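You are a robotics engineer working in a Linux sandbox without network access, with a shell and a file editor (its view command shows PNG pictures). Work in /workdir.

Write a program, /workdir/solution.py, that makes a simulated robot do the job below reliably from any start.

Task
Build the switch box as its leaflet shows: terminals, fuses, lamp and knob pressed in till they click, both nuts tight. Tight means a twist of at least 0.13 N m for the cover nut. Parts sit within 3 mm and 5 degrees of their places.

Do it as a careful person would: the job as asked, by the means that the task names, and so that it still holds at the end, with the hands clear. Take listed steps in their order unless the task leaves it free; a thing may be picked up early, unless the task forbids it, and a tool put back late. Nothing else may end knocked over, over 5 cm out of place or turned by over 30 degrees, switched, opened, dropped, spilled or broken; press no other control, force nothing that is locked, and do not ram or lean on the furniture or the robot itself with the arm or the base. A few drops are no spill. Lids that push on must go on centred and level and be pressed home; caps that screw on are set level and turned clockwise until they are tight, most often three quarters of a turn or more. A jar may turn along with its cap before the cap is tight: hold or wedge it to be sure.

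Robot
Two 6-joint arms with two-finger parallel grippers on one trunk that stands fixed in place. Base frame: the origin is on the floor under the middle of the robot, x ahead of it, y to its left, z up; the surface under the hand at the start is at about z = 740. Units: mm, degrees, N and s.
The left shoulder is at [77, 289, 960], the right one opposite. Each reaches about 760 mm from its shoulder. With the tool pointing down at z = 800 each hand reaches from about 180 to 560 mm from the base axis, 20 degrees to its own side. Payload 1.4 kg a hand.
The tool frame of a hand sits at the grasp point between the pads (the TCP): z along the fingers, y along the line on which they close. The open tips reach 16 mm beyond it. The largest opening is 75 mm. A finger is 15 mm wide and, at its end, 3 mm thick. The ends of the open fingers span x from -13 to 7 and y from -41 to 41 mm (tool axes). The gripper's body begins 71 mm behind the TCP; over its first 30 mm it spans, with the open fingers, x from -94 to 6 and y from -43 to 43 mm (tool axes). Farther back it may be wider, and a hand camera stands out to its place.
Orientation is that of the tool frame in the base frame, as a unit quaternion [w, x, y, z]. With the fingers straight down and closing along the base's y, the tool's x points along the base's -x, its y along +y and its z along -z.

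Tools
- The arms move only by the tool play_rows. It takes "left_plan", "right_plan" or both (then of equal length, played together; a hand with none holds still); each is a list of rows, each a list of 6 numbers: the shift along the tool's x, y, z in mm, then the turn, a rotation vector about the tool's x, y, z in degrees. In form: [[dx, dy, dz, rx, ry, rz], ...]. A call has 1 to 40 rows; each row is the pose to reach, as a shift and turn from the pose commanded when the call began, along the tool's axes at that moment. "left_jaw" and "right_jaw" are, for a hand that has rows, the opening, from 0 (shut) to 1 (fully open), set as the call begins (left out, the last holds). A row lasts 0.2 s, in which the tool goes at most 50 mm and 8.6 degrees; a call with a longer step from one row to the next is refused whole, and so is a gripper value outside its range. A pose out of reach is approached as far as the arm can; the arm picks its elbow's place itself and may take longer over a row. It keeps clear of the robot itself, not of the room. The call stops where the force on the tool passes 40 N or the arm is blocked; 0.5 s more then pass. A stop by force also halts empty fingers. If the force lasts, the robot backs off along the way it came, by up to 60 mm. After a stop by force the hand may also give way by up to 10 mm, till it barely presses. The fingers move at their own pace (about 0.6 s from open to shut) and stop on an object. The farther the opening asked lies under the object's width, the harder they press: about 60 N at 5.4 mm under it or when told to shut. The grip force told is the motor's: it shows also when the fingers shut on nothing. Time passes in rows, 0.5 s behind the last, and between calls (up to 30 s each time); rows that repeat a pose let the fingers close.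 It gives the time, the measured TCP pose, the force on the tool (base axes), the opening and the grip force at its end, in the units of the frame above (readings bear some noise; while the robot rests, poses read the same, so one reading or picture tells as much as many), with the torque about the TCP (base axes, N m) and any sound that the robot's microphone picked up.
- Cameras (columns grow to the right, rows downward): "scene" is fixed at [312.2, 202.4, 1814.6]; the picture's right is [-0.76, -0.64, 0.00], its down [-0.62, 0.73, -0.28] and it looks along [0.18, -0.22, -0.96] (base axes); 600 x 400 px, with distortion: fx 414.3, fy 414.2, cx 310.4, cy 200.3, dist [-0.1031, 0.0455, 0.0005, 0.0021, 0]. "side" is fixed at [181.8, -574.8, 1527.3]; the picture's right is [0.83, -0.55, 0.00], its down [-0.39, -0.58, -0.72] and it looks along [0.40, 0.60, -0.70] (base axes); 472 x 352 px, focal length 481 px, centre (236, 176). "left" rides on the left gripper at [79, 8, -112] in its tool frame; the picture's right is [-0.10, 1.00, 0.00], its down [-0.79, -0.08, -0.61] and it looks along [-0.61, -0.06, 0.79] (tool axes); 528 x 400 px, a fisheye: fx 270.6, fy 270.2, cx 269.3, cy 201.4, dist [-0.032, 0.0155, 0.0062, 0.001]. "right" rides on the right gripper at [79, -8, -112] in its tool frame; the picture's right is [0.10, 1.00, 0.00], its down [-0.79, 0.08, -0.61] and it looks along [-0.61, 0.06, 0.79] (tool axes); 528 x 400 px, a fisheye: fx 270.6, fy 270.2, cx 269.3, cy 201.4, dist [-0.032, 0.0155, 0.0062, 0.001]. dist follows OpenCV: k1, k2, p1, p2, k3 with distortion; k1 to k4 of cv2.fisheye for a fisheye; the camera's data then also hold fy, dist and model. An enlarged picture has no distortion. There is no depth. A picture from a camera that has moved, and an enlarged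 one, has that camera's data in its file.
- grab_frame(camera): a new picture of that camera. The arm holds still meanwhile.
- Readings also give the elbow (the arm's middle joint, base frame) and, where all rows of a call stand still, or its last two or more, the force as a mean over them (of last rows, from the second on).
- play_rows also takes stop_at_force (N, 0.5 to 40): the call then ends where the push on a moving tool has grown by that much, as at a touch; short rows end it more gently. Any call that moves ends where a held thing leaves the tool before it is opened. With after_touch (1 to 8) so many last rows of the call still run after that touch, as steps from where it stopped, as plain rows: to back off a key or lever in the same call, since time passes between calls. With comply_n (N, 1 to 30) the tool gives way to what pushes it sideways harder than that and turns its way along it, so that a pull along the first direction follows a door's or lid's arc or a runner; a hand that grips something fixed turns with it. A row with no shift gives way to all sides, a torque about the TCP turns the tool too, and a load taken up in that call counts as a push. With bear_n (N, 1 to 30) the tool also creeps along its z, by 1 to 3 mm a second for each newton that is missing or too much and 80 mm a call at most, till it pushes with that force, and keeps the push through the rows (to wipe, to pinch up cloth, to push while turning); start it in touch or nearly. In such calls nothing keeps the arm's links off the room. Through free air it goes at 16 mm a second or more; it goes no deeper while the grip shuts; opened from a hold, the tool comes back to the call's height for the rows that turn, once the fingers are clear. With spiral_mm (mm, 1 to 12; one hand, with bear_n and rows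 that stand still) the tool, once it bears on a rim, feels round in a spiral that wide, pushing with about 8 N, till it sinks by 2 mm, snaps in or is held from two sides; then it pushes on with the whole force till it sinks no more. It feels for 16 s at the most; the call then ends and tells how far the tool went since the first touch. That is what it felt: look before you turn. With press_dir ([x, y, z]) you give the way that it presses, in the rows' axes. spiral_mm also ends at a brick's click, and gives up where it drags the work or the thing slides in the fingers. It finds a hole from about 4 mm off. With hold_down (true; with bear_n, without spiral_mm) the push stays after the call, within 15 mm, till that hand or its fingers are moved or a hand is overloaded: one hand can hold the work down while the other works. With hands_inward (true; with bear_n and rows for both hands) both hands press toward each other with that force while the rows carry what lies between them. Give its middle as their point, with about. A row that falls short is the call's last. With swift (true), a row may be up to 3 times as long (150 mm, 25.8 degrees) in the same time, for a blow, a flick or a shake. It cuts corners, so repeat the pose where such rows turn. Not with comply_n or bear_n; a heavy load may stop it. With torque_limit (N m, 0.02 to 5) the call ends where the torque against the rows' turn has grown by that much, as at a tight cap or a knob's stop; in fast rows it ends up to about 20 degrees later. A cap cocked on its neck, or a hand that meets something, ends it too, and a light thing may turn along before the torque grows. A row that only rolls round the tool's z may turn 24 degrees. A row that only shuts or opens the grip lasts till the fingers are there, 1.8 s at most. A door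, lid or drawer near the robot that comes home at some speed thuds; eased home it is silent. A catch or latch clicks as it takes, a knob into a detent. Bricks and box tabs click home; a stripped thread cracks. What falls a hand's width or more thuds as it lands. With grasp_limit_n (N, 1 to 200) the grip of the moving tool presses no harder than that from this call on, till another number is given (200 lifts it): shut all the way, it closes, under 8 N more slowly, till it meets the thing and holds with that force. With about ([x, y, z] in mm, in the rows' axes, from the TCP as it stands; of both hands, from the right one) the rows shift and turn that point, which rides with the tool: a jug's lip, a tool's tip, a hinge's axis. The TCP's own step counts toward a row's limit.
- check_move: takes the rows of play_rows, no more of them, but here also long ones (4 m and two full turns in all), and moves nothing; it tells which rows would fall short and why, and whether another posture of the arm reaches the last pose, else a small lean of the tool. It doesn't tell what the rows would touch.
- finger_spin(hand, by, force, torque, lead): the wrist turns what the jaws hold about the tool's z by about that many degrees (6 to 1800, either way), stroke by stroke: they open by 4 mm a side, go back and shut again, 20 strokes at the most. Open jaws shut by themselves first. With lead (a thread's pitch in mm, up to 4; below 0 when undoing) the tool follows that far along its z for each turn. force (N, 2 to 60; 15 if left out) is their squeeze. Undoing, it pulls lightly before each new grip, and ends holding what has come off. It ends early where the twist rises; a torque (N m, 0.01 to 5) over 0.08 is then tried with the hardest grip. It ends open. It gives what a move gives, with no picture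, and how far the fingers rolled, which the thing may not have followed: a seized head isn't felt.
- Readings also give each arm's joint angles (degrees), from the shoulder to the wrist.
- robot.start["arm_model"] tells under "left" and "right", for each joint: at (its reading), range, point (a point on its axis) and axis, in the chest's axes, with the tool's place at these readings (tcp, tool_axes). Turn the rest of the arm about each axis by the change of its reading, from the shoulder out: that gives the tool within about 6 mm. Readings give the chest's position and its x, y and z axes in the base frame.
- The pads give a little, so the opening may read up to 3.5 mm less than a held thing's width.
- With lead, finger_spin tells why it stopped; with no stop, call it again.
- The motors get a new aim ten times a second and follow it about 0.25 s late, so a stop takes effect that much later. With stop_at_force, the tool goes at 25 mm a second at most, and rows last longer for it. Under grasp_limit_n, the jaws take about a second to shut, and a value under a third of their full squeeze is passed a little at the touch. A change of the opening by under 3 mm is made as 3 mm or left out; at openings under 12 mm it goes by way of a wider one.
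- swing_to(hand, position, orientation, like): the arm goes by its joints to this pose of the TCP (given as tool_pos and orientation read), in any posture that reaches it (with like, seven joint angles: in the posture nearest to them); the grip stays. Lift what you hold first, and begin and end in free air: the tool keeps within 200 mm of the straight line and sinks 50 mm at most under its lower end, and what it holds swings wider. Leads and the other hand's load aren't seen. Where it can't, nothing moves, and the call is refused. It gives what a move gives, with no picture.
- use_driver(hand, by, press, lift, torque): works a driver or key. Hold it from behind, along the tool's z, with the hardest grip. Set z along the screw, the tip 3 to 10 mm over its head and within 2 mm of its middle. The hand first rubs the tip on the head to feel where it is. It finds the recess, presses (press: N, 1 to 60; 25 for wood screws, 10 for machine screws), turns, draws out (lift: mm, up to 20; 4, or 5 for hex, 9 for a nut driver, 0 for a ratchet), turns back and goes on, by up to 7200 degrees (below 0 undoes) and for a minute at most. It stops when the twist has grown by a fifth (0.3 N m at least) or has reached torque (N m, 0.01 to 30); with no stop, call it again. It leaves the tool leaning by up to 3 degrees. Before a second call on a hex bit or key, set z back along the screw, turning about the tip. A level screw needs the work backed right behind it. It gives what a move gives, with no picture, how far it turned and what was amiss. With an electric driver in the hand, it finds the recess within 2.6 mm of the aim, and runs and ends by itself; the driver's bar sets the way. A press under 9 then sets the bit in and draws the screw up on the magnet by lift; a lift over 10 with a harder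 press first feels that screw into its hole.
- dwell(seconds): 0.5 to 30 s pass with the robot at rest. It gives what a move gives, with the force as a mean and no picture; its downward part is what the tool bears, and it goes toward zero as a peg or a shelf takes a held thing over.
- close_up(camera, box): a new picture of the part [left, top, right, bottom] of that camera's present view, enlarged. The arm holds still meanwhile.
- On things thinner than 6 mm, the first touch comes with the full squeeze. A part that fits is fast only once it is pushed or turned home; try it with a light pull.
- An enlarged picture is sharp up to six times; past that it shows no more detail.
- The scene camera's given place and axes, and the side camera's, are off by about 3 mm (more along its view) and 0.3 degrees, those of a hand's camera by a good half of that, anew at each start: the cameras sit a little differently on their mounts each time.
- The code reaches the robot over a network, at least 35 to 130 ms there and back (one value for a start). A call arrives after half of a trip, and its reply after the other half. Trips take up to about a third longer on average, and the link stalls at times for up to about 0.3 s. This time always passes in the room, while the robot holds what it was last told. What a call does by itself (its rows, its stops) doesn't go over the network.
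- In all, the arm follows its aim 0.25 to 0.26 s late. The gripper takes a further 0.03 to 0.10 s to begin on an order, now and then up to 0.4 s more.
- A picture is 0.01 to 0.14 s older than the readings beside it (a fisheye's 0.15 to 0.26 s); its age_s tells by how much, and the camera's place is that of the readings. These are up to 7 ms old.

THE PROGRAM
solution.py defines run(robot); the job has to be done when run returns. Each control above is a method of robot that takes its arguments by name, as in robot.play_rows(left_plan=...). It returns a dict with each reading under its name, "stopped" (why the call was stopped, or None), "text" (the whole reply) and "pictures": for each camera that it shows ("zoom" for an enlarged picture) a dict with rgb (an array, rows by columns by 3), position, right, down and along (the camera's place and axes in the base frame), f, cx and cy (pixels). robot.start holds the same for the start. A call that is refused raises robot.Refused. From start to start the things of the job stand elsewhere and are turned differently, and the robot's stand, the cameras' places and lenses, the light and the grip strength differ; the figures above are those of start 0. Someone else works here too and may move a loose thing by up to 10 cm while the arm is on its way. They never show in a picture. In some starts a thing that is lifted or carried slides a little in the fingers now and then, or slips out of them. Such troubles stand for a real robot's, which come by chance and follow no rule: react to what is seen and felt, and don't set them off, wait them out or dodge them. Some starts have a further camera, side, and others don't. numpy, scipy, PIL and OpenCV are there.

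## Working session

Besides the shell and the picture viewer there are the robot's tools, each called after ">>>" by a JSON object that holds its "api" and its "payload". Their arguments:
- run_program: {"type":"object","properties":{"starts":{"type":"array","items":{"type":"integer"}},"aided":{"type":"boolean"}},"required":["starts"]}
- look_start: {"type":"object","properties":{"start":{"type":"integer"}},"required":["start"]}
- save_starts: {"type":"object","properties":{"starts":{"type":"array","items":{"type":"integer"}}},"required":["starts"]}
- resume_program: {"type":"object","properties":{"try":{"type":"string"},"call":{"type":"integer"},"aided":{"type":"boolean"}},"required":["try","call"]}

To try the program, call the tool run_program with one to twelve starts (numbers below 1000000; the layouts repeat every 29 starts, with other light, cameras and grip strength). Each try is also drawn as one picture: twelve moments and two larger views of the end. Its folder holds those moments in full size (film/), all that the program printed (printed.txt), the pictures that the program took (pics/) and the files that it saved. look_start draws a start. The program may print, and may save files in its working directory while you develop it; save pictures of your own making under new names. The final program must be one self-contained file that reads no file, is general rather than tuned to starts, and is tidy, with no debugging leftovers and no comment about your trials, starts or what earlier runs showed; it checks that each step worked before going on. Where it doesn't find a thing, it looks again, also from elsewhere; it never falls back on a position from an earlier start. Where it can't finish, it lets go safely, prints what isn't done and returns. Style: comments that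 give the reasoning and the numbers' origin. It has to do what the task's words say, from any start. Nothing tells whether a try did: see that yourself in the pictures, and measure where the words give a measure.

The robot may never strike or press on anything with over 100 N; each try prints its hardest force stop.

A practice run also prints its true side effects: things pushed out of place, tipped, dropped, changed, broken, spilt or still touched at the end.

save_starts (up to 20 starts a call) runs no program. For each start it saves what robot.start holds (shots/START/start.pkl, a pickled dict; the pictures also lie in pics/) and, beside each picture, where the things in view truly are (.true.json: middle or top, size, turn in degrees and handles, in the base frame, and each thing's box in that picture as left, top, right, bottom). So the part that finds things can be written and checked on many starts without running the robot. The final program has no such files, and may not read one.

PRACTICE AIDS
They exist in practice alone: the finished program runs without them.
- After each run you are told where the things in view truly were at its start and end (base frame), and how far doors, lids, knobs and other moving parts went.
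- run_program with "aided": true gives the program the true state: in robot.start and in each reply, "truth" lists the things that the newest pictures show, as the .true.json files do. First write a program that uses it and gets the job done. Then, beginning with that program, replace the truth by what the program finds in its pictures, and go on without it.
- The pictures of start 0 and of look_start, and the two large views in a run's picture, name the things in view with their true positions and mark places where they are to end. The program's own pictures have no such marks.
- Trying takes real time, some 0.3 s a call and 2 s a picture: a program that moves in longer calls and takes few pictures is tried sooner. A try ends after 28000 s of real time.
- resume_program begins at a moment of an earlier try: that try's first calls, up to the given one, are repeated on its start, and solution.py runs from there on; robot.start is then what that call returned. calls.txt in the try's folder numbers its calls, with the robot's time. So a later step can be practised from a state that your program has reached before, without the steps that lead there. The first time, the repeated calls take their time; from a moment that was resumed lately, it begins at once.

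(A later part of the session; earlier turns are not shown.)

```bash
cd /workdir && cat tmp/p3.py; cat tmp/f3.py; cat lib/arm.py
```

```text
"""Plans one part from random places: p3.py seed count"""
import sys,time;sys.path.insert(0,'/workdir/lib')
from devtools import *
from job import *
import tracing
B=pickle.load(open('/workdir/tmp/benches.pkl','rb'))
def shove(self,part,a,b):
    d=(b-a)[:3,3];part.shoves+=1;part.T=shift(unit(d)*(norm(d)-45))@part.T
Hand.shove=shove;Hand.park=lambda s:0
class R(FakeRobot): Refused=KeyError
rng=np.random.default_rng(int(sys.argv[1]))
for it in range(int(sys.argv[2])):
    i=int(rng.choice([k for k in B if k<29]));j=Job(R(i));b=j.bench
    b.board,b.box,ps=B[i];ps=list(ps)
    for p in b.parts:
        k=[n for n,(name,T) in enumerate(ps) if name==p.name][0];p.T=ps.pop(k)[1]
    n=int(rng.choice([0,1,2,3,4,5,6,8,9,10]))
    for p,seat in j.steps[:n]: p.T=b.box@seat.T;p.seated=True
    p,seat=j.steps[n]
    for q in b.parts:
        if q is not p and q.name==p.name and not q.seated: q.name='other'
    T0=p.T
    for _ in range(200):
        a=rng.uniform(0,360);r=rng.uniform(30,100)
        xy=T0[:2,3]+r*np.array([np.cos(np.radians(a)),np.sin(np.radians(a))])
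        lie=p.kind.lies[0] if rng.random()<float(sys.argv[3]) else p.kind.lies[rng.integers(len(p.kind.lies))]
        T=shift((*xy,0))@turn(Z*rng.uniform(0,360))@lie
        f=b.floor(apply(T,p.kind.shape.skin),p)
        T=shift(Z*f.max())@T
        if np.ptp(f)<.5 and f.max()<754 and min(b.clearance(apply(T,p.kind.shape.skin),p)[1:])>8 and 310<xy[0]<680: break
    else: continue
    p.T=T;t=time.time();out=[];pl=None
    for _ in range(5):
        try: pl=j.plan(p.name,seat,[]);break
        except Mishap as e: out.append(str(e).replace(p.name,'').replace('had to be shoved into the open','shove'))
    worst=max(max(m.costs[0],m.costs[1]-(0 if not m.last else .6)) for m in pl) if pl else 99
    print('BAD' if worst>3 else 'ok ',i,p.name,T[:3,3].round(),(T-b.box)[1,3].round(),T[2,:3].round(1),f'{time.time()-t:.0f}s',out,f'{worst:.1f}',' | '.join(describe(m,b.box) for m in pl or []),flush=True)
import sys;sys.path.insert(0,'/workdir/tmp')
from bundle import *
from finding import *
import tracing,os
want=[int(a) for a in sys.argv[1:] if a.isdigit()];ims=[]
if os.path.exists('trace.txt'): os.remove('trace.txt')
tracing.S['on']=True
crops=[]
def crop(f,c,p,n):
    c=f.project(c);k=3;S=270
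    v=View(dict(rgb=cv2.warpAffine(f.rgb,np.array([[k,0,S/2-k*c[0]],[0,k,S/2-k*c[1]]]),(S,S),flags=cv2.INTER_CUBIC),f=f.f*k,cx=(f.centre[0]-c[0])*k+S/2+.5,cy=(f.centre[1]-c[1])*k+S/2+.5),f.T)
    crops.extend([cv2.putText(draw(v,[],1,1.2),str(n),(3,18),0,.6,(255,255,255),1),draw(v,[(p.kind.shape,p.T)] if p.T is not None else [],1,1.2)])
for n,(c,f),th in scenes():
    if want and n not in want: continue
    t0=time.time();tb=truth_bench(th);trace('SCENE',n)
    bc=locate(c,BOX,shift((520,20,752)),160);board=locate(f,GROUND,bc.T,20,8);dz=752-board.T[2,3];f.T=shift(Z*dz)@f.T;board.T=shift(Z*dz)@board.T;box=locate(f,BOX,board.T,10)
    parts=[Part(p.name,p.kind,p.tone) for p in tb.parts];b=Bench(parts,board.T,box.T)
    cov=locate(f,COVER.shape,b.at(*COVER_REST,15),20);b.cover.T=cov.T;t1=time.time()
    Finder(f,b,[p for p in parts if p.T is None]).find();miss=[p for p in parts if p.T is None]
    off=tb.box@inv(board.T);bad=[]
    for p in parts:
        if p.T is None:
            for t in th:
                if t['name']==p.name: crop(f,apply(inv(off),t['centre']),p,n)
        if p.T is None or p.kind is COVER: continue
        T=off@p.T;t=min([t for t in th if t['name']==p.name],key=lambda t:norm(t['centre']-T[:3,3]))
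        d=T[:3,3]-t['centre'];dt=angle(T[:3,2],Z)-t['tilt']
        if norm(d)>3.5 or abs(dt)>7: bad.append(f"{p.name[:9]} d={d.round(0)} tilt {angle(T[:3,2],Z):.0f}/{t['tilt']}");crop(f,apply(inv(off),t['centre']),p,n)
    if bad or miss: print(n,f'{t1-t0:.1f}+{time.time()-t1:.1f}s',f'{dz:.1f} {bc.found:.2f} {box.found:.2f} {board.found:.2f} {cov.found:.2f}',untwist(inv(board.T)@box.T)[[0,1,5]].round(1),'MISSING '+str([p.name for p in miss]) if miss else '',bad,flush=True)
    f.screens=[]
    if want: ims.append(draw(f,[(p.kind.shape,p.T) for p in parts if p.T is not None]+[(BOX,b.box),(FIXTURES,b.board),(GROUND,b.board)]))
if ims: sheet(ims,1)
if crops: sheet(crops[:36],6,'/workdir/tmp/c.png')
from vision import *

# ----------------------------------------------------------------------------------------------------
# An arm: moving its soft, sticky joints, and knowing where its tool truly is
# ----------------------------------------------------------------------------------------------------

# These were measured on the arms. A sliding joint trails its aim by LEAD (rows: going down, going up),
# and by LAG seconds of its speed; a joint at rest starts only when the aim leads by KICK more, and it
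# comes to rest within about SCATTER of where it should.
LEAD = np.array([[-0.33, -1.45, -0.85, -0.75, -0.68, -0.55], [0.3, 1.15, 0.6, 0.7, 0.65, 0.55]])
KICK = np.array([0.03, 0.35, 0.25, 0.15, 0.2, 0.15])
SCATTER = np.array([0.09, 0.2, 0.25, 0.18, 0.1, 0.1])
LAG = np.array([0, 0, 0, 0.13, 0.13, 0.1])
STIFFNESS = np.array([80, 78, 76, 10, 10, 10.0])        # N m a radian
FLEX = 0.13                                             # mm that the tool seems to sink for each N it pushes
BACKLASH = 0.17                                         # play between a motor and its link, to each side
ROW_TIME, ROW_SHIFT, ROW_TURN, MOST_ROWS = 0.2, 48.0, 8.3, 40
FULL_OPENING = 75.0

# How the true tool differs from the readings: each unknown's usual value and its deviation, as measured on the arms.
UNKNOWNS = {'offset': ([0] * 6, [3.0] * 6),             # of the joints' zeros
            'sag': ([0, 0.04, 0.06, 0.33, 0.88, 0], [0.01, 0.05, 0.06, 0.15, 0.25, 0.01]),      # for each N m of weight
            'slack': ([-0.2, -0.1, -0.04, -0.04, -0.1, -0.07], [0.08, 0.06, 0.06, 0.06, 0.1, 0.1]),
            'stand': ([0, 0, 0, 0, -1, 0], [20, 20, 20, 0.3, 0.5, 0.15]),       # against the box as first seen
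            'local': ([0] * 6, [0.5, 0.5, 0.5, 0.1, 0.1, 0.1]),                 # what is left; it fades as the arm moves
            'mount': ([0] * 6, [1.8, 1.8, 3, 0.25, 0.2, 0.2])}                  # of the camera on the gripper
OFFSET, SAG, SLACK, STAND, LOCAL, MOUNT = (slice(6 * i, 6 * i + 6) for i in range(6))
USUAL, DEVIATION = np.hstack([np.array(pair, float) for pair in UNKNOWNS.values()])


class Blocked(Exception):
    """The robot stopped a move by itself."""


def read_pose(reply, hand):
    w, x, y, z = reply[hand + '_orientation']
    return frame(Rotation.from_quat([x, y, z, w]).as_matrix(), reply[hand + '_tool_pos'])


class Arm:
    def __init__(self, robot, hand):
        self.robot, self.hand = robot, hand
        self.lens = robot.start['pictures'][hand]
        self.mount = inv(read_pose(robot.start, hand)) @ camera_frame(self.lens)
        self.lead = LEAD.copy()
        self.x, self.P = USUAL.copy(), np.diag(DEVIATION ** 2)
        self.q, self.slack, self.sounds, self.load = None, np.zeros(6), [], (0, None)
        self.take(robot.start)
        self.aim, self.aim_known = self.q.copy(), False
        # The errors add up so that, in the first posture, the fingertips are within some 5 mm of where they are read.
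        H = self.slopes(lambda x: self.tool(x=x)[:3, 3])
        gain = self.P @ H.T @ np.linalg.inv(H @ self.P @ H.T + 5 ** 2 * np.eye(3))
        self.x, self.P = self.x + gain @ (fk(hand, self.q) - self.tool())[:3, 3], self.P - gain @ H @ self.P

    # Readings

    def take(self, reply):
        """Takes in a reply's readings. The joints are read to 0.1 degrees; the tool's place is finer."""
        j, m = reply[self.hand + '_joint angles'], SIDE[self.hand]
        q = np.array([-m * j[0], j[1], j[3], j[4], m * (j[5] - 90), m * j[6]])
        J = jacobian(self.hand, q)[:3]
        q = q + J.T @ np.linalg.solve(J @ J.T + 9 * np.eye(3), reply[self.hand + '_tool_pos'] - fk(self.hand, q)[:3, 3])
        if self.q is not None:
            self.slack = np.clip(self.slack + (q - self.q) / BACKLASH, -1, 1)
            kept = np.exp(-norm(jacobian(self.hand, q) @ (q - self.q) * [1, 1, 1, 4, 4, 4]) / 250)
            self.x[LOCAL] *= kept
            self.P[LOCAL] *= kept
            self.P[:, LOCAL] *= kept
            self.P[LOCAL, LOCAL] += np.diag((1 - kept ** 2) * DEVIATION[LOCAL] ** 2)
        self.q, self.reply = q, reply
        self.opening, self.squeeze = reply[self.hand + '_gripper_width'], reply[self.hand + '_gripper_force']
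        self.force, self.torque = np.array(reply[self.hand + '_force']), np.array(reply[self.hand + '_wrist_torque'])
        self.sounds += [line for line in reply['text'].splitlines() if line.startswith('heard')]

    def errors(self, q, x):
        return x[OFFSET] + x[SAG] * weight_torques(self.hand, q) + x[SLACK] * self.slack

    def tool(self, q=None, x=None):
        """The true pose of the tool at the joint readings q."""
        q, x = self.q if q is None else q, self.x if x is None else x
        return self.stand(x) @ fk(self.hand, q + self.errors(q, x)) @ twist(x[LOCAL])

    def stand(self, x):
        return shift(x[STAND][:3]) @ turn(x[STAND][3:], BASE[self.hand])

    def camera(self, q=None, x=None):
        return self.tool(q, x) @ self.mount @ twist((self.x if x is None else x)[MOUNT])

    def joints(self, T):
        """The joint readings at which the tool truly is at T. For an array of poses the sag is taken as now."""
        q = ik(self.hand, inv(self.stand(self.x)) @ T @ inv(twist(self.x[LOCAL])))
        return q - self.errors(q - self.errors(q, self.x) if q.ndim == 1 else self.q, self.x)

    def slopes(self, function):
        """How a function of the unknowns changes with each of them."""
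        here = function(self.x)
        return np.array([(function(self.x + 0.01 * e) - here) / 0.01 for e in np.eye(len(self.x))]).T

    def room(self, T):
        """The joints' room at the tool poses T. The elbow may truly be straighter than it reads."""
        return np.min([joint_room(self.joints(T)), joint_room(ik(self.hand, T) * [0, 0, 1, 0, 0, 0]), trunk_room(T)], axis=0)

    def lifted(self, T, height):
        """The pose so high over T, leaning outward by as much as it takes to keep the joints' room."""
        axis = unit(np.cross(T[:3, 3] - BASE[self.hand], Z))
        poses = shift(Z * height) @ np.array([turn(axis * lean, T[:3, 3]) for lean in np.linspace(0, height / 8, 8)]) @ T
        return poses[np.minimum(self.room(poses), min(self.room(T), 8)).argmax()]

    # Seeing

    def look(self, points, margin=0):
        """An enlarged picture that shows these points, and spans at least `margin` pixels to each side."""
        box = zoom_box(self.lens, apply(inv(self.camera()), points), margin)
        picture = self.robot.close_up(camera=self.hand, box=box)['pictures']['zoom']
        return View(picture, self.camera(), [(gripper_shape(round(self.opening)), self.tool(), 1.5)])

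    def learn(self, view, shape, T, on_hand=False, play=0.15):
        """Corrects the arm's errors by a shape whose pose is known, in the room or on the hand (a Kalman step).

        The shape may have so many mm of `play` on the level. Returns the pose that it is seen in, if it is."""
        def seen(x):
            return inv(self.mount @ twist(x[MOUNT]) if on_hand else self.camera(x=x)) @ T
        back, before = inv(seen(self.x)), self.x.copy()
        H = self.slopes(lambda x: untwist(back @ seen(x)))
        spread = H @ self.P @ H.T + np.diag([play, play, 0.15, 0.06, 0.06, 0.4 * play]) ** 2
        prior = view.T @ seen(self.x)
        doubt = 2.5 * np.sqrt(np.diag(spread))
        reach, swivel = norm(doubt[:3]) * view.f / norm(seen(self.x)[:3, 3]), int(doubt[3:].max() / 2)
        starts = search(view, shape, prior, min(reach, 130), 2 * np.arange(-swivel, swivel + 1), 4) if reach > 12 else [prior]
        fit = max((Fit([view], shape, start, spread, prior=prior) for start in starts), key=lambda f: f.found)
        trace('learn', self.hand, len(starts), fit.count, fit.found, fit.strain, fit.change, view=view, items=[(shape, fit.T)])
        if fit.found < 0.45 or fit.count < 40 or fit.strain > 60:
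            return None
        gain = self.P @ H.T @ np.linalg.inv(spread)
        for _ in range(3):
            self.x = before + gain @ (fit.change - untwist(back @ seen(self.x)) + H @ (self.x - before))
        self.P -= gain @ (spread - fit.spread) @ gain.T
        return self.camera() @ inv(view.T) @ fit.T

    # Moving

    def play(self, aims, opening=None, **options):
        """Plays a list of joint aims as rows, splitting steps that are too long for a row."""
        poses = [fk(self.hand, self.aim)]
        for a, b in zip([self.aim, *aims], aims):
            step = untwist(inv(poses[-1]) @ fk(self.hand, b))
            n = int(1.05 * max(norm(step[:3]) / ROW_SHIFT, norm(step[3:]) / ROW_TURN) / (3 if 'swift' in options else 1)) + 1
            poses += [fk(self.hand, a + (b - a) * (i + 1) / n) for i in range(n)]
        if opening is not None:
            options[self.hand + '_jaw'] = float(np.clip(opening / FULL_OPENING, 0, 1))
        self.aim = np.array(aims[-1])
        while len(poses) > 1:
            # A call's rows turn by less than half a turn, so that their rotation vectors run on smoothly.
            rows = (untwist(inv(poses[0]) @ T) for T in poses[1:1 + MOST_ROWS])
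            rows = [row.tolist() for row in itertools.takewhile(lambda row: norm(row[3:]) < 155, rows)]
            poses = poses[len(rows):]
            self.take(self.robot.play_rows(**{self.hand + '_plan': rows}, **options))
            trace('    play', self.hand[0], len(rows), self.q, self.aim - self.q, self.force, self.opening, self.reply['stopped'] or '')
            if self.reply['stopped']:
                self.aim, self.aim_known = self.q.copy(), False
                raise Blocked(self.reply['stopped'])

    def swing(self, q):
        """A move by the robot's own planner, after which the aim is known exactly."""
        T = fk(self.hand, q)
        x, y, z, w = Rotation.from_matrix(T[:3, :3]).as_quat()
        self.take(self.robot.swing_to(hand=self.hand, position=T[:3, 3].tolist(), orientation=[w, x, y, z]))
        self.aim, self.aim_known = np.array(q), not self.reply['stopped']

    def bearing(self, q):
        """How far the joints' aims have to lead to bear the load in the hand."""
        weight, middle = self.load
        return self.loading(Z * weight, middle, q=q) if weight else np.zeros(6)

    def leading(self, path):
        """The aims that take the joints along a path (a point a row), with friction, lag and load allowed for."""
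        lead = np.clip(self.aim - self.q - self.bearing(self.q), *self.lead)
        aims, last, sense = [], self.q, np.zeros(6)
        for q in path:
            moves = np.abs(q - last) > 0.08
            now = np.where(moves, np.sign(q - last), sense)
            lead = np.where(moves, np.where(q > last, *self.lead[::-1]), lead)
            aims.append(np.where(moves, q, last) + lead + moves * (q - last) * LAG / ROW_TIME
                        + (now != sense) * now * KICK / 2 + self.bearing(q))
            last, sense = np.where(moves, q, last), now
        return aims

    def follow(self, path, opening=None, rests=3, **options):
        """Goes along a path of joint readings. Three rows of rest let the arm stand still in the next picture."""
        before, path = self.q, list(path) + [path[-1]] * rests
        self.play(self.leading(path), opening, **options)
        # A joint that has slid some way shows its friction.
        lead, slid = self.aim - self.q - self.bearing(self.q), self.q - before
        for k, sense in enumerate((-1, 1)):
            shows = (sense * slid > 2) & (np.abs(lead - self.lead[k]) < 0.6) & (rests == 3)
            self.lead[k] += 0.12 * shows * (lead - self.lead[k])
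        trace('  lead', np.where(np.abs(slid) > 2, lead, np.nan), self.load[0])

    def line(self, T, speed=40.0):
        """The path that takes the tool straight to T, at `speed` mm a second and slower toward its end."""
        here = self.tool()
        step = untwist(inv(here) @ T)
        n = int(max(norm(step[:3]), 5 * norm(step[3:])) / speed / ROW_TIME * 1.3) + 1
        return [self.joints(between(here, T, np.sin(np.pi / 2 * (i + 1) / n))) for i in range(n)]

    def go(self, T, speed=40.0, opening=None, rests=3):
        self.follow(self.line(T, speed), opening, rests)

    def miss(self, T, point=(0, 0, 0)):
        """What is missing till the tool is at T: the shift of a point of it and the turn, in the base's axes."""
        here = self.tool()
        return np.r_[apply(T, point) - apply(here, point), rvec(T @ inv(here))]

    def settle(self, T, point=(0, 0, 0), within=(0.7, 2.0, 1.2, 1.2), tries=5):
        """Trims the tool's pose till a point of it is `within` T: sideways, in height, in lean and in turn.

        A joint lands only roughly where it is sent, so each trim moves just those joints that gain by it.
        The sideways miss is taken as it will be once the shoulder has made up for the miss in height.
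        Returns the miss that is left, in multiples of `within`."""
        kicks = np.array([KICK, KICK])      # going down, going up
        for attempt in range(tries + 1):
            J = jacobian(self.hand, self.q, point)
            measure = np.eye(6)
            measure[:2, 2] = -J[:2, 1] / J[2, 1]
            measure /= np.array(within)[[0, 0, 1, 2, 2, 3], None]
            miss = measure @ self.miss(T, point)
            trace('  settle', attempt, miss)
            worst = max(norm(miss[:2]), abs(miss[2]), norm(miss[3:5]), abs(miss[5]))
            if worst < 1 + 0.08 * attempt or attempt == tries:
                return worst
            best = (np.inf, None)
            for used in np.array(list(itertools.product((0, 1), repeat=6))[1:]):
                A = measure @ J * used
                step = np.linalg.solve(A.T @ A + 0.15 * np.eye(6), A.T @ miss)
                left = norm(miss - A @ step) ** 2 + ((A * SCATTER) ** 2).sum()
                best = min(best, (left, step), key=lambda option: option[0])
            step, sense, before = best[1], np.sign(best[1]), self.q
            aim = self.slack_aim() + step + sense * self.friction()
            self.play([aim + sense * np.where(sense > 0, *kicks[::-1]), aim, aim])
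            # A joint that bears much weight sticks harder, so its kick grows till it moves.
            went, size = sense * (self.q - before), np.abs(step)
            more = 0.3 * (went < 0.3 * size - 0.02) - 0.2 * (went > size + 0.25)
            kicks = np.clip(kicks + more * [sense < 0, sense > 0], KICK, 1)
            trace('   trim', step, self.q - before)

    def slack_aim(self):
        """The aim at which no joint strains against its friction, so that none creeps."""
        return self.q + self.lead.mean(axis=0) + self.bearing(self.q)

    def friction(self):
        return np.ptp(self.lead, axis=0) / 2

    def raised(self, T, point, height):
        """The pose from which the shoulder alone lowers a point of the tool by `height` to where it is at T."""
        q = self.joints(T)
        return self.tool(q + np.eye(6)[1] * height / jacobian(self.hand, q, point)[2, 1])

    def lowering(self, height, point):
        """Aims that lower a point of the tool by the shoulder alone: the other joints stick, and add no error."""
        step = -height / jacobian(self.hand, self.q, point)[2, 1]
        return [self.slack_aim() + np.eye(6)[1] * (self.friction() + share * step) for share in (0.5, 0.8, 1, 1, 1)]

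    def loading(self, force, point=(0, 0, 0), torque=(0, 0, 0), q=None):
        """How far the joints' aims have to lead for the tool to push with `force` at a point and to twist."""
        J = jacobian(self.hand, self.q if q is None else q, point)
        return np.degrees((np.degrees(J[:3]).T @ force / 1000 + J[3:].T @ torque) / STIFFNESS)

    def pressing(self, T, point, force):
        """The aim at which the tool, being at T, pushes down through one of its points with `force`."""
        return self.slack_aim() + self.joints(T) - self.q + self.loading(-Z * force, point) + np.eye(6)[1] * self.friction()

    def ramp(self, aim, rows):
        self.play([*np.linspace(self.aim, aim, rows + 1)[1:], aim])

    def pulse(self, force, point):
        """Pushes down by `force` harder for half a second. Kept up, so long a lead of the aim counts as a blocked arm."""
        self.play([self.aim + self.loading(-Z * force, point)] * 3 + [self.aim] * 2)

    def jaws(self, opening, **options):
        self.play([self.aim], opening, **options)
```

```bash
cd /workdir && cat lib/hands.py
```

```text
from finding import *

# ----------------------------------------------------------------------------------------------------
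# What the hands do
# ----------------------------------------------------------------------------------------------------

PARKED = np.array([50, -15, 98, 80, 0, 0.0])     # the left arm's joints beside the board, out of the cameras' way
PADS = (TIP - 5) * Z                            # about where the pads hold a part
LIGHT_GRIP, HARDEST_GRIP = 15, 200              # limits in N; the fingers slip on a nut at about 0.006 N m for each N
STEADY_PUSH, CLICK_FORCES = 8, (14, 20, 25, 30, 35)     # N; with friction, the last reads close to the robot's stop at 40
PITCH, NUT_ROOM = 1.0, 9.0                      # an M6 thread; how much the fingers open to go back
TIGHTENING = 0.2                                # N m: half as much again as the task asks


class Mishap(Exception):
    """A step did not go as meant; the bench has to be looked at anew."""


class Hand:
    """An arm at the bench, and the part that it holds."""

    def __init__(self, arm, bench):
        self.arm, self.bench, self.parked = arm, bench, PARKED * [SIDE[arm.hand], 1, 1, 1, 1, 1]
        # The part, its pose in the tool's frame, its width, and the tool's pose when it took the part.
        self.part, self.grip, self.width, self.taken_at = None, None, 0, None

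    # Going about

    def clearance(self, T, opening):
        gaps = self.bench.gripper_clearance(T, [opening], self.part)
        if self.part:
            gaps += self.bench.clearance(apply(T @ self.grip, self.part.kind.shape.skin), self.part)
        return min(gaps)

    def travel(self, q, opening=None):
        """Goes to the joints q through free air, the shoulder raising the arm on the way as far as is needed."""
        arm = self.arm
        if not arm.aim_known:
            arm.swing(arm.q)
        wide = max(arm.opening, opening or 0)
        enough = min(20, *(self.clearance(arm.tool(end), wide) - 1 for end in (arm.q, q)))
        for bump in (0, 3, 6, 10, 15, 22, 30):
            n = int(max((np.abs(q - arm.q) / [3.5, 3.5, 3.5, 5, 5, 6]).max(), bump / 1.5)) + 2
            share = (1 - np.cos(np.pi * np.arange(1, n + 1) / n)) / 2
            path = arm.q + np.outer(share, q - arm.q) - np.outer(np.sin(np.pi * share) ** 0.6 * bump, np.eye(6)[1])
            path[-1] = q
            if all(self.clearance(arm.tool(step), wide) > enough for step in path):
                break
        arm.follow(path, opening)

    def hover(self, T, opening=None):
        self.travel(self.arm.joints(self.arm.lifted(T, LIFT)), opening)

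    def park(self):
        if np.abs(self.arm.q - self.parked).max() > 8:
            self.travel(self.parked)
        self.arm.aim_known = False      # when the robot stops the other arm, it resets this one's aim too

    # Looking

    def look(self, points, but=None, margin=0):
        """A picture of these points in which the hand's load and all things but one count as screens."""
        view = self.arm.look(points, margin)
        view.screens += [(part.kind.shape, part.T, 1.0) for part in self.bench.parts
                         if part is not but and part is not self.part and part.T is not None
                         and view.inside(view.project(part.T[:3, 3]), -150 - 10 * part.kind.radius)]
        if self.part and self.part is not but:
            view.screens.append((self.part.kind.shape, self.arm.tool() @ self.grip, 2.5))
        return view

    def sight(self, spot):
        """Learns where the tool and the box truly are from what shows of the box round a spot."""
        arm = self.arm
        shape, T = self.bench.landmark()
        eye, points = arm.camera()[:3, 3], apply(T, shape.points)
        # A cover in the hand hides all but the box's near wall, so that has to show from end to end.
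        for cone, doubt in ((48, 0), (60, 3)) if self.part is self.bench.cover else ((30, 0), (42, 3)):
            view = self.look(np.vstack([points[angle(points - eye, spot - eye) < cone], spot]), margin=50)
            view.screens = [screen for screen in view.screens if screen[0] is not shape]
            view.screens += [] if shape is BOX else [(BOX, self.bench.box, 0.5)]
            seen = arm.learn(view, shape, T, play=self.bench.doubt + doubt)
            if seen is not None:
                self.bench.move_box(T, seen)
                trace('box', untwist(inv(self.bench.board) @ self.bench.box))
                return
        raise Mishap('the %s hand does not find the box' % arm.hand)

    def viewpoints(self, spot, distances):
        """The joints at which the camera sees a spot past the open fingers, from one of these distances."""
        arm, poses = self.arm, []
        for yaw, lean, far in itertools.product(range(-120, 121, 20), range(-10, 51, 10), distances):
            T = pointing((0, 0, 0), yaw, lean)
            T = shift(spot - apply(T @ arm.mount, unit((0, -0.3, 1)) * far)) @ T
            if joint_room(ik(arm.hand, T)) > 7 and trunk_room(T) > 0 and T[2, 3] > BOARD_TOP + 115 and T[0, 3] < spot[0] + 40:
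                poses.append(T)
        return np.reshape([arm.joints(T) for T in poses], (-1, 6))

    def calibrate(self):
        """Learns the arm's errors from its own fingers and from views of the box in very different postures."""
        arm, joints = self.arm, self.viewpoints(apply(self.bench.box, 30 * Z), (230, 280))
        apart, found = 1000 - np.abs(joints[:, 3:] - [40, 0, 0]).sum(axis=1), 0
        for _ in range(9):
            q = joints[apart.argmax()]
            apart = np.minimum(apart, norm((joints - q) * [2, 2, 1, 1, 1.5, 0.5]))
            self.travel(q, FULL_OPENING)
            if not found:
                view = arm.look(apply(arm.tool(), [(0, y, z) for y in (-55, 55) for z in (-15, 20)]))
                view.screens = []
                arm.learn(view, gripper_shape(arm.opening), np.eye(4), on_hand=True)
            view = self.look(apply(self.bench.box, BOX.corners), margin=0 if found else 150)
            found += arm.learn(view, BOX, self.bench.box) is not None
            if found == 5:
                return True
        return found > 1

    def slant(self, spot, q):
        """How many degrees off straight above the camera sees a spot from, at the joints q."""
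        return angle(self.arm.camera(q)[:3, 3] - spot, Z)

    def vantages(self, spot, distances, slants):
        """For each slant, the joints from which the camera sees a spot most nearly so."""
        joints = self.viewpoints(spot, distances)
        return [min(joints, default=self.arm.q, key=lambda q: abs(self.slant(spot, q) - slant) + 0.1 * abs(q[5]))
                for slant in slants]

    def look_over(self, spot, radius):
        """A picture of all that is round a spot."""
        self.travel(*self.vantages(spot, (300, 340), [0]), FULL_OPENING)
        return self.look(spot + np.array([rot(Z * a) @ X * radius for a in range(0, 360, 45)]))

    def refit(self, part, starts, deviations):
        """The fit to a new picture of a part that should lie near one of these poses, the first by preference."""
        shape, fits = part.kind.shape, []
        view = self.look(apply(starts[0], shape.corners), part, 30)
        view.screens += [(BOX, self.bench.box, 0.5), (FIXTURES, self.bench.board, 0.3)]
        scale = view.f / norm((view.T - starts[0])[:3, 3])
        for T in starts:
            spread = level_spread(T, *deviations)
            tries = [T] + search(view, shape, T, 2.5 * max(deviations[:2]) * scale, (-8, 0, 8), 3)
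            fits += [Fit([view], shape, start, spread, prior=T) for start in tries]
            for fit in fits[-len(tries):]:
                fit.worth = fit.evidence(view, 1.6 * scale) * (1 if T is starts[0] else 0.85) - 0.15 * fit.strain
        fit = max(fits, key=lambda fit: fit.worth)
        trace('refit', part.name, fit.count, fit.found, fit.strain, fit.T[:3, 3], (fit.T - starts[0])[:3, 3], rvec(fit.T @ inv(starts[0])), np.array([f.worth for f in fits]), view=view, items=[(shape, fit.T)])
        return fit

    def holding(self):
        """Whether the fingers stand as they should on the part. The pads give by about 1 mm."""
        return abs(self.arm.opening + 1 - self.width) < 3

    def check_grip(self):
        """Measures how the part sits in the fingers. The pads square it; it can shift only in their plane."""
        arm, shape = self.arm, self.part.kind.shape
        if not self.holding():
            raise Mishap('the %s is not in the fingers' % self.part.name)
        view = self.look(apply(arm.tool() @ self.grip, shape.corners), self.part, 40)
        view.screens.append((BOX, self.bench.box, 0.5))
        scale = view.f / norm((view.T - arm.tool() @ self.grip)[:3, 3])

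        def best(swings, doubt, reach):
            spread = spread_in(inv(self.grip) @ shift(PADS), (3, 0.5, 3, 1, doubt, 1))
            priors = [arm.tool() @ turn(Y * swing, PADS) @ self.grip for swing in swings]
            fits = [Fit([view], shape, start, spread, prior=T) for T in priors for start in [T] + search(view, shape, T, reach, count=2)]
            return max(((fit.evidence(view, 1.6 * scale) - 0.15 * fit.strain, fit) for fit in fits), key=lambda pair: pair[0])
        # An outline tells a swing badly from a shift, and the part has seldom swung.
        (worth, fit), (slid_worth, slid) = best((0,), 1.5, 30), best(range(-30, 31, 10), 6, 90)
        # Among many poses a wrong one may fit passably, so a big slide has to fit much better.
        fit = slid if slid_worth > 1.15 * abs(worth) + 3 and slid.found > 0.5 else fit
        trace('grip', self.part.name, arm.opening, fit.count, fit.found, fit.strain, untwist(shift(-PADS) @ inv(arm.tool()) @ fit.T @ inv(self.grip) @ shift(PADS)), view=view, items=[(shape, fit.T)])
        if fit.count < 30:      # the box's wall hides the part
            return
        if fit.found < 0.35:
            raise Mishap('the %s does not sit in the fingers as it should' % self.part.name)
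        self.grip = inv(arm.tool()) @ fit.T

    # Taking and leaving

    def reachable(self, T, opening, part, leeway):
        """Whether the tool can be at T to hold the part. Its clearance has a margin, which `leeway` takes back."""
        ground, fixed, _ = self.bench.gripper_clearance(T, [opening], part)
        return self.arm.room(T) > 0 and min(ground, fixed) > -leeway

    def approach(self, part, tool, opening):
        """Hovers over a tool pose and looks at the part again. Returns that pose put right, or None if it is far off."""
        kind, lies = part.kind, part.T
        self.hover(tool, opening)
        # From above, a small part looks much the same when it is turned over, end for end.
        flipped = [] if kind is COVER else [lies @ turn(180 * X)]
        fit = self.refit(part, [lies] + flipped, (4, 1.5, 0.7 if angle(kind.up(lies), Z) < 1 else 4, 6))
        if fit.found < 0.42:
            self.bench.ghosts.append((kind, lies[:3, 3]))
            raise Mishap('the %s is not where it was' % part.name)
        part.T = kind.nearest_twin(fit.T, lies)
        change = untwist(inv(lies) @ part.T)
        return part.T @ inv(lies) @ tool if norm(change[:3]) < 9 and norm(change[3:]) < 12 else None

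    def shove(self, part, start, end):
        """Pushes a part along with the fingertips."""
        T = self.approach(part, start, SHOVE_OPENING)
        if T is not None:
            aside = shift((T - start)[:3, 3] * [1, 1, 0])
            part.misses, part.shoves = 0, part.shoves + 1
            self.arm.go(aside @ start, 30)
            self.arm.go(aside @ end, 30)
            trace('shoved', self.arm.miss(aside @ end), self.arm.force)
            self.rise()

    def pick(self, part, move):
        """Takes a part. Returns False, with its pose put right, if it does not lie as the move needs it."""
        arm, kind = self.arm, part.kind
        opening = min(move.width + move.room, FULL_OPENING)
        T = self.approach(part, move.start @ move.grasp, opening)
        if T is None:
            return False
        part.misses += 1
        above = arm.lifted(T, apply(part.T, kind.shape.corners)[:, 2].max() - apply(T, TIP * Z)[2] + 7)
        arm.go(above)
        arm.settle(above, TIP * Z, (min(1.5, move.room / 6), 4, 2, 2), 3)
        arm.go(T, 25)
        arm.settle(T, TIP * Z, (2, 2, 2.5, 2.5), 2)
        miss = arm.miss(T, TIP * Z)
        trace('at grasp', miss)
        if norm(miss[:3]) > 6:
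            raise Mishap('the fingers meet something at the %s' % part.name)
        # The pads centre and square the part; what the tool misses in their plane stays.
        off = untwist(shift(-PADS) @ inv(arm.tool()) @ T @ shift(PADS)) * [1, 0, 1, 0, 1, 0]
        self.grip, self.width = shift(PADS) @ twist(off) @ shift(-PADS) @ inv(move.grasp), move.width
        arm.jaws(0, grasp_limit_n=HARDEST_GRIP)
        trace('shut', arm.opening, arm.squeeze)
        if not (self.holding() and self.comes_up(kind.weight)):
            arm.load = 0, None
            self.relax()
            arm.jaws(opening)
            raise Mishap('the fingers do not get the %s' % part.name)
        self.part, self.taken_at, part.T, part.misses = part, T, None, 0
        arm.go(arm.lifted(T, LIFT), 50)
        return True

    def comes_up(self, weight):
        """Whether a short lift, which pulls with a few N at most, shows that the fingers have caught nothing fixed."""
        arm = self.arm
        arm.load, raised = (weight, self.grip[:3, 3]), arm.lifted(arm.tool(), 25)
        arm.go(raised, 50, rests=1)
        trace('comes up', arm.miss(raised), arm.force)
        return arm.miss(raised)[2] < 15

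    def rise(self):
        self.arm.go(self.arm.lifted(self.arm.tool(), LIFT), 50)

    def relax(self):
        self.arm.ramp(self.arm.slack_aim(), int(np.abs(self.arm.aim - self.arm.q).max() / 5) + 1)

    def release(self):
        """Takes the strain off the arm, opens the fingers as far as there is room and draws them straight up."""
        arm, part = self.arm, self.part
        arm.load = 0, None
        self.relax()
        roomy = (room for room in RELEASE_ROOM if min(self.bench.gripper_clearance(arm.tool(), [self.width + room], part)) > 1)
        arm.jaws(self.width + next(roomy, RELEASE_ROOM[-1]), grasp_limit_n=HARDEST_GRIP)
        self.part = None
        self.rise()

    def placing(self, end, tilts):
        """The tool's pose for putting the part, as it is held now, at `end`, with the first tilt that leaves room."""
        corners = self.part.kind.shape.corners
        for leeway, tilt in itertools.product((1, 3.5), tilts):
            T = end @ inv(self.grip) @ turn(Y * tilt, self.grip[:3, 3])
            T = shift(Z * (apply(end, corners)[:, 2].min() - apply(T @ self.grip, corners)[:, 2].min())) @ T
            if self.reachable(T, self.width, self.part, leeway):
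                return T
        raise Mishap('the %s has slid too far in the fingers' % self.part.name)
< truncated lines 272-284 >
...f, move):
        """Lays the part down to take it anew. On the board it may land a little tilted, and then falls flat."""
        arm, part = self.arm, self.part
        T = self.carry(move.end, (0,) if move.nested else (0, 4, -4, 8, -8, 12, -12))
        foot = apply(inv(T), move.end[:3, 3] - Z * 10)
        if move.nested:
            arm.learn(self.look(apply(move.end, 2 * part.kind.shape.corners)), FIXTURES, self.bench.board, play=0.7)
        above = arm.raised(T, foot, 5) if not move.nested else shift(Z * 14) @ T
        arm.go(above)
        arm.settle(above, foot, (1.2, 3, 2, 2) if move.nested else (5, 3, 2, 5), 3)
        if move.nested:
            arm.go(shift(-Z * 2) @ T, 20)
        else:
            arm.play(arm.lowering(2.5 - arm.miss(T, foot)[2], foot))
        miss = arm.miss(T, foot)
        trace('laid', miss, arm.force)
        self.release()
        part.T = shift(-miss[:3] * [1, 1, 0]) @ move.end

    def put_back(self):
        """Sets the part down where it was taken, however it sits in the fingers now."""
        points = apply(self.taken_at @ self.grip, self.part.kind.shape.skin)
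        T = shift(Z * max(0, (self.bench.floor(points, self.part) - points[:, 2]).max() - 1)) @ self.taken_at
        self.hover(T)
        self.arm.go(T, 30)
        self.release()

    def withdraw(self):
        """Leaves off whatever was going on, with the fingers empty, and parks."""
        arm = self.arm
        if self.part and (self.part.seated or arm.opening < 5):
            self.release()
        elif self.clearance(arm.tool(), arm.opening) < 20:
            self.relax()
            self.rise()
        if self.part:
            self.put_back()
        self.park()

    # Seating

    def land(self, seat, end, aside):
        """Lines the part up over `end` (box's frame), a little aside, and lowers it past the first touch.

        Returns the tool's pose when the part is home and the part's foot in the tool's frame, or None if the arm
        would not stand where it should."""
        arm, bench = self.arm, self.bench

        def poised():
            foot = apply(self.grip, self.part.kind.foot)
            return arm.raised(bench.box @ shift(aside + Z * seat.entry) @ end @ inv(self.grip), foot, seat.gap), foot
        for _ in range(3):
            self.sight((bench.box @ end)[:3, 3])
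            if norm(arm.miss(*poised())[:3]) < 6:
                break
            arm.go(poised()[0])
        self.check_grip()
        above, foot = poised()
        if norm(arm.miss(above, foot)[3:]) > 8 or arm.settle(above, foot, seat.within, 7) > 2.5:
            return None
        arm.play(arm.lowering(seat.gap + 7 - arm.miss(above, foot)[2], foot))
        bench.doubt = 2.0
        trace('landed', aside, arm.miss(bench.box @ end @ inv(self.grip), foot), arm.force, arm.q)
        return bench.box @ shift(aside) @ end @ inv(self.grip), foot

    def press(self, home, point, force, height=0.0):
        """Presses down toward a height over the pose `home`. Returns the height that a point of the tool gets to."""
        self.arm.ramp(self.arm.pressing(shift(Z * height) @ home, point, force), 3)
        trace('press', force, self.arm.miss(home, point), self.arm.force, self.arm.sounds)
        return FLEX * force - self.arm.miss(home, point)[2]

    def back_off(self, seat, home, foot, more=0):
        """Draws the part up off its seat so gently that one that has caught keeps the hand down. Returns its height."""
        self.relax()
        self.arm.go(self.arm.raised(shift(Z * seat.entry) @ home, foot, seat.gap + more), 25)
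        trace('backed off', -self.arm.miss(home, foot)[2], self.arm.force, self.arm.sounds)
        return -self.arm.miss(home, foot)[2]

    def asides(self, seat, end):
        """How far aside to try the part, in turn. A picture errs most along the line of sight."""
        if seat.tight is not None:
            return [0.5 * k * seat.tight for k in (0, 1, -1, 0, 2, -2, 3, -3, 1, -1)]
        along = 1.5 * unit((end - end @ inv(self.grip) @ self.arm.mount)[:3, 3] * [1, 1, 0])
        steps = [(0, 0), (1, 0), (-1, 0), (0, 1), (0, -1), (0, 0), (2, 0), (1, 1), (-1, -1), (1, -1), (-1, 1), (-2, 0)]
        return steps @ np.array([along, np.cross(Z, along)])

    def enter(self, seat, end):
        """Gets the part started on its seat, trying a little to each side in turn, and slides it as far as it goes."""
        arm, landing, deep, asides = self.arm, None, seat.entry - 1.8, self.asides(seat, end)
        for _ in range(len(asides)):
            if not landing:
                self.carry(self.bench.box @ end)
            arm.sounds.clear()
            landing = self.land(seat, end, asides[0])
            if not landing:
                self.rise()
                continue
            (home, foot), asides = landing, asides[1:]
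            height = -arm.miss(home, foot)[2]
            # A chamfer may need a push to guide the part in.
            for force in (2, 7) if seat.fastening == 'click' else (2,):
                if height > deep:
                    height = self.press(home, foot, force, seat.entry - 2)
            if height > deep or norm(arm.miss(home, foot)[:2]) > 5:
                height = self.back_off(seat, home, foot)
            if height < deep:
                if height > seat.loose + 3:
                    arm.go(shift(Z * seat.loose) @ home, 25)
                    trace('slid', arm.miss(home, foot), arm.force)
                # If a steady push does not take a part down to its catch, it stands beside its seat.
                if (seat.fastening != 'click' or self.press(home, foot, STEADY_PUSH) < seat.loose or self.clicked()
                        or self.back_off(seat, home, foot) < deep):
                    return home, foot
        raise Mishap('the %s does not go in' % self.part.name)

    def press_home(self, seat, home, point):
        """Presses a part home; one that is to click, harder and harder till it does."""
        if seat.fastening != 'click':
            self.press(home, point, 5)
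            return
        pushing = False
        for force in itertools.takewhile(lambda _: not self.clicked(), CLICK_FORCES):
            try:
                if not pushing:
                    self.press(home, point, STEADY_PUSH)
                pushing = True
                if not self.clicked():
                    self.arm.pulse(force - STEADY_PUSH, point)
                    trace('press', force, self.arm.miss(home, point), self.arm.force, self.arm.sounds)
            except Blocked:
                pushing = False     # the robot ends a hard push by itself, which may well have been enough
                trace('press', force, 'BLOCKED', self.arm.sounds)

    def clicked(self):
        return any('snap' in sound for sound in self.arm.sounds)

    def insert(self, seat, move):
        """Puts the part on its seat, presses it home and leaves it there."""
        part, end = self.part, inv(self.bench.box) @ move.end
        if seat.fastening == 'thread':
            end = seat.T @ turn(Z * np.mean(self.stroke_ends(seat, move)))
        home, foot = self.enter(seat, end)
        part.T, part.seated = self.bench.box @ end, True
        move.end = part.T
        self.press_home(seat, home, foot)
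        part.fast = seat.fastening == 'push' or seat.fastening == 'click' and self.clicked()
        # A part that has not clicked may stand askew and would fall over, so it is better taken anew.
        # After the robot's own stops, the hand's aim may be several mm off.
        if seat.fastening == 'click' and not part.fast and part.stops < 2 and self.back_off(seat, home, foot, 8) > seat.entry:
            part.T, part.seated, part.stops = None, False, part.stops + 1
            raise Mishap('the %s does not click' % part.name)
        self.release()

    def inspect(self, part, seat, move, repeat):
        """Looks how a seated part stands, from where the hand seated it or from other sides. Returns its height."""
        spot = part.T[:3, 3]
        joints = [self.arm.joints(self.arm.lifted(frame(move.end[:3, :3], spot) @ move.grasp, LIFT))]
        # From straight above, a picture hardly tells the height.
        joints = joints * int(self.slant(spot, joints[0]) > 22) + self.vantages(spot, (200, 240), (40, 25))
        for q in np.roll(joints, -(repeat // 3), axis=0):
            if np.abs(q - self.arm.q).max() > 12:
                self.travel(q)
            part.seated = part.kind is not COVER        # the cover is not to be checked against itself
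            try:
                self.sight(part.T[:3, 3])
            except Mishap:
                continue
            finally:
                part.seated = True
            home = part.kind.nearest_twin(self.bench.box @ seat.T, part.T)
            # One picture can't tell a height from a shift toward the camera; but the seat leaves little room to shift.
            fit = self.refit(part, [shift(Z * share * seat.entry) @ home for share in (0, 0.5)], (0.3, 3, 0.7, 1.5))
            off = untwist(inv(home) @ fit.T)
            trace('INSPECT', part.name, off, fit.found)
            if fit.found > 0.35 and norm(off[:2]) < 3:
                # The cover's holes have some play on the studs, about as much as a picture errs.
                part.T = home @ twist(off * [0.5, 0.5, 0, 0, 0, 0.5 * (not part.kind.round)])
                return off[2]
        part.seated = part.fast = False
        raise Mishap('the %s is not on its seat' % part.name)

    def push(self, part, seat, T, height):
        """Presses a part home that stands `height` mm over its seat, with the shut fingers at about the pose T."""
        arm = self.arm
        self.hover(T, 0)
        self.sight(part.T[:3, 3])
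        home = shift(apply(part.T, part.kind.crown) - apply(T, TIP_EDGE)) @ T
        above = arm.raised(shift(Z * max(height, 0)) @ home, TIP_EDGE, 5)
        arm.go(above)
        arm.settle(above, TIP_EDGE, (1.2, 3, 3, 5), 4)
        arm.sounds.clear()
        arm.play(arm.lowering(9 - arm.miss(above, TIP_EDGE)[2], TIP_EDGE))
        self.bench.doubt = 2.0
        self.press_home(seat, home, TIP_EDGE)
        self.relax()
        self.rise()
        part.fast = part.fast or seat.fastening == 'push' or self.clicked()

    # Screwing

    def stroke_ends(self, seat, move):
        """The nut's yaws between which the arm can follow it, held by the move's grasp, and keep clear."""
        T = self.bench.box @ seat.T
        start, span = (value[0] for value in strokes(self.arm, T, move.grasp[None]))
        ends = []
        for sense in (1, -1):
            yaws = start - span / 2 + sense * np.arange(0, min(span / 2 - 3, 81), 8)
            clear = itertools.takewhile(lambda yaw: self.reachable(T @ turn(Z * yaw) @ move.grasp, move.width + NUT_ROOM, move.part, 1.5), yaws)
            ends.append([yaws[0], *clear][-1])
        return ends

    def screw(self, nut, seat, move, height):
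        """Turns a nut down that stands `height` mm over its seat, and tightens it.

        It is run down by a grip so light that the fingers slip on it before the box would turn along."""
        arm, bench = self.arm, self.bench
        first, last = self.stroke_ends(seat, move)
        foot, opening, bias = apply(inv(move.grasp), NUT.foot), move.width + NUT_ROOM, np.zeros(3)
        if first - last < 30:
            raise Mishap('there is no room to turn the nut')

        def pose(yaw, offset=(0, 0, 0)):
            return shift(offset) @ bench.box @ shift(Z * (max(height, 0) + 0.5)) @ seat.T @ turn(Z * yaw) @ move.grasp

        def sweep(start, end, step, offset=np.zeros(3)):
            share = np.linspace(0, 1, int(abs(end - start) / step) + 3)[1:]
            share = share / 2 + (1 - np.cos(np.pi * share)) / 4
            return [arm.joints(pose(start + (end - start) * s, offset * s)) for s in share]
        height, self.width = min(height - 0.5, seat.loose), move.width
        self.hover(pose(first), opening)
        self.sight(nut.T[:3, 3])
        arm.go(pose(first, Z * 14))
        arm.settle(pose(first, Z * 14), foot, (1.5, 4, 2, 5), 3)
        arm.go(pose(first), 25)
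        for count in itertools.count(1):
            if norm(arm.miss(pose(first), foot)[:3]) > 3:
                arm.settle(pose(first), foot, (2, 2, 3, 8), 3)
            bench.doubt = 2.0
            if height > 0.3:
                arm.load = -5, foot
                arm.follow([arm.q] * 4 + sweep(first, last, 12), 0, rests=2, swift=True, grasp_limit_n=LIGHT_GRIP)
                trace('stroke', count, height, arm.miss(pose(last), foot), arm.torque, arm.force, arm.opening, arm.squeeze)
                # Fingers that slip round the nut also slide down it.
                height = min(height, 0 if height < 2 and arm.miss(pose(last), foot)[2] > 6 else np.inf)
            else:
                stop = self.tighten(nut, move, first - last)
                if stop is not None:
                    # One stop may have another cause; a tight nut stops a second stroke too, as it begins.
                    nut.fast, nut.stops = nut.stops > 0 and stop < 25, nut.stops + 1
                    self.release()
                    return
                self.part, arm.load = None, (0, None)
                self.relax()
            held, arm.load = self.holding(), (0, None)
            height -= PITCH * (first - last) / 360
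            # The quick way back ends a little off, and always alike.
            arm.follow([arm.q] * 2 + sweep(last, first, 16, bias), opening, swift=True)
            bias = np.clip(bias + 0.4 * arm.miss(pose(first), foot)[:3], -5, 5)
            trace('back', arm.miss(pose(first), foot), bias)
            if not held:
                raise Mishap('the fingers miss the nut')
            if height < -1:
                self.rise()
                return
            if count % 5 == 0 or height <= 0.3:
                self.sight(nut.T[:3, 3])

    def tighten(self, nut, move, span):
        """One slow stroke with the hardest grip, pressing so that the box stays. Returns where it stops, if it does."""
        arm, foot = self.arm, apply(inv(move.grasp), NUT.foot)
        arm.jaws(0, grasp_limit_n=HARDEST_GRIP)
        if not self.holding():
            raise Mishap('the fingers miss the nut')
        self.part, self.grip, start = nut, inv(move.grasp), arm.tool()
        arm.load = -12, foot
        arm.follow([arm.q], rests=1)
        try:
            arm.follow([arm.joints(turn(-Z * degrees, apply(start, foot)) @ start) for degrees in np.arange(4, span, 4)],
                       torque_limit=TIGHTENING)
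        except Blocked as stop:
            trace('tighten stop', stop, arm.torque, arm.force, arm.squeeze, arm.miss(start, foot), arm.sounds)
            if 'torque' not in str(stop) or not self.holding():
                raise
            return arm.miss(start)[5]
        trace('tighten free', arm.torque, arm.force, arm.squeeze, arm.miss(start, foot), arm.sounds)
        return None
```

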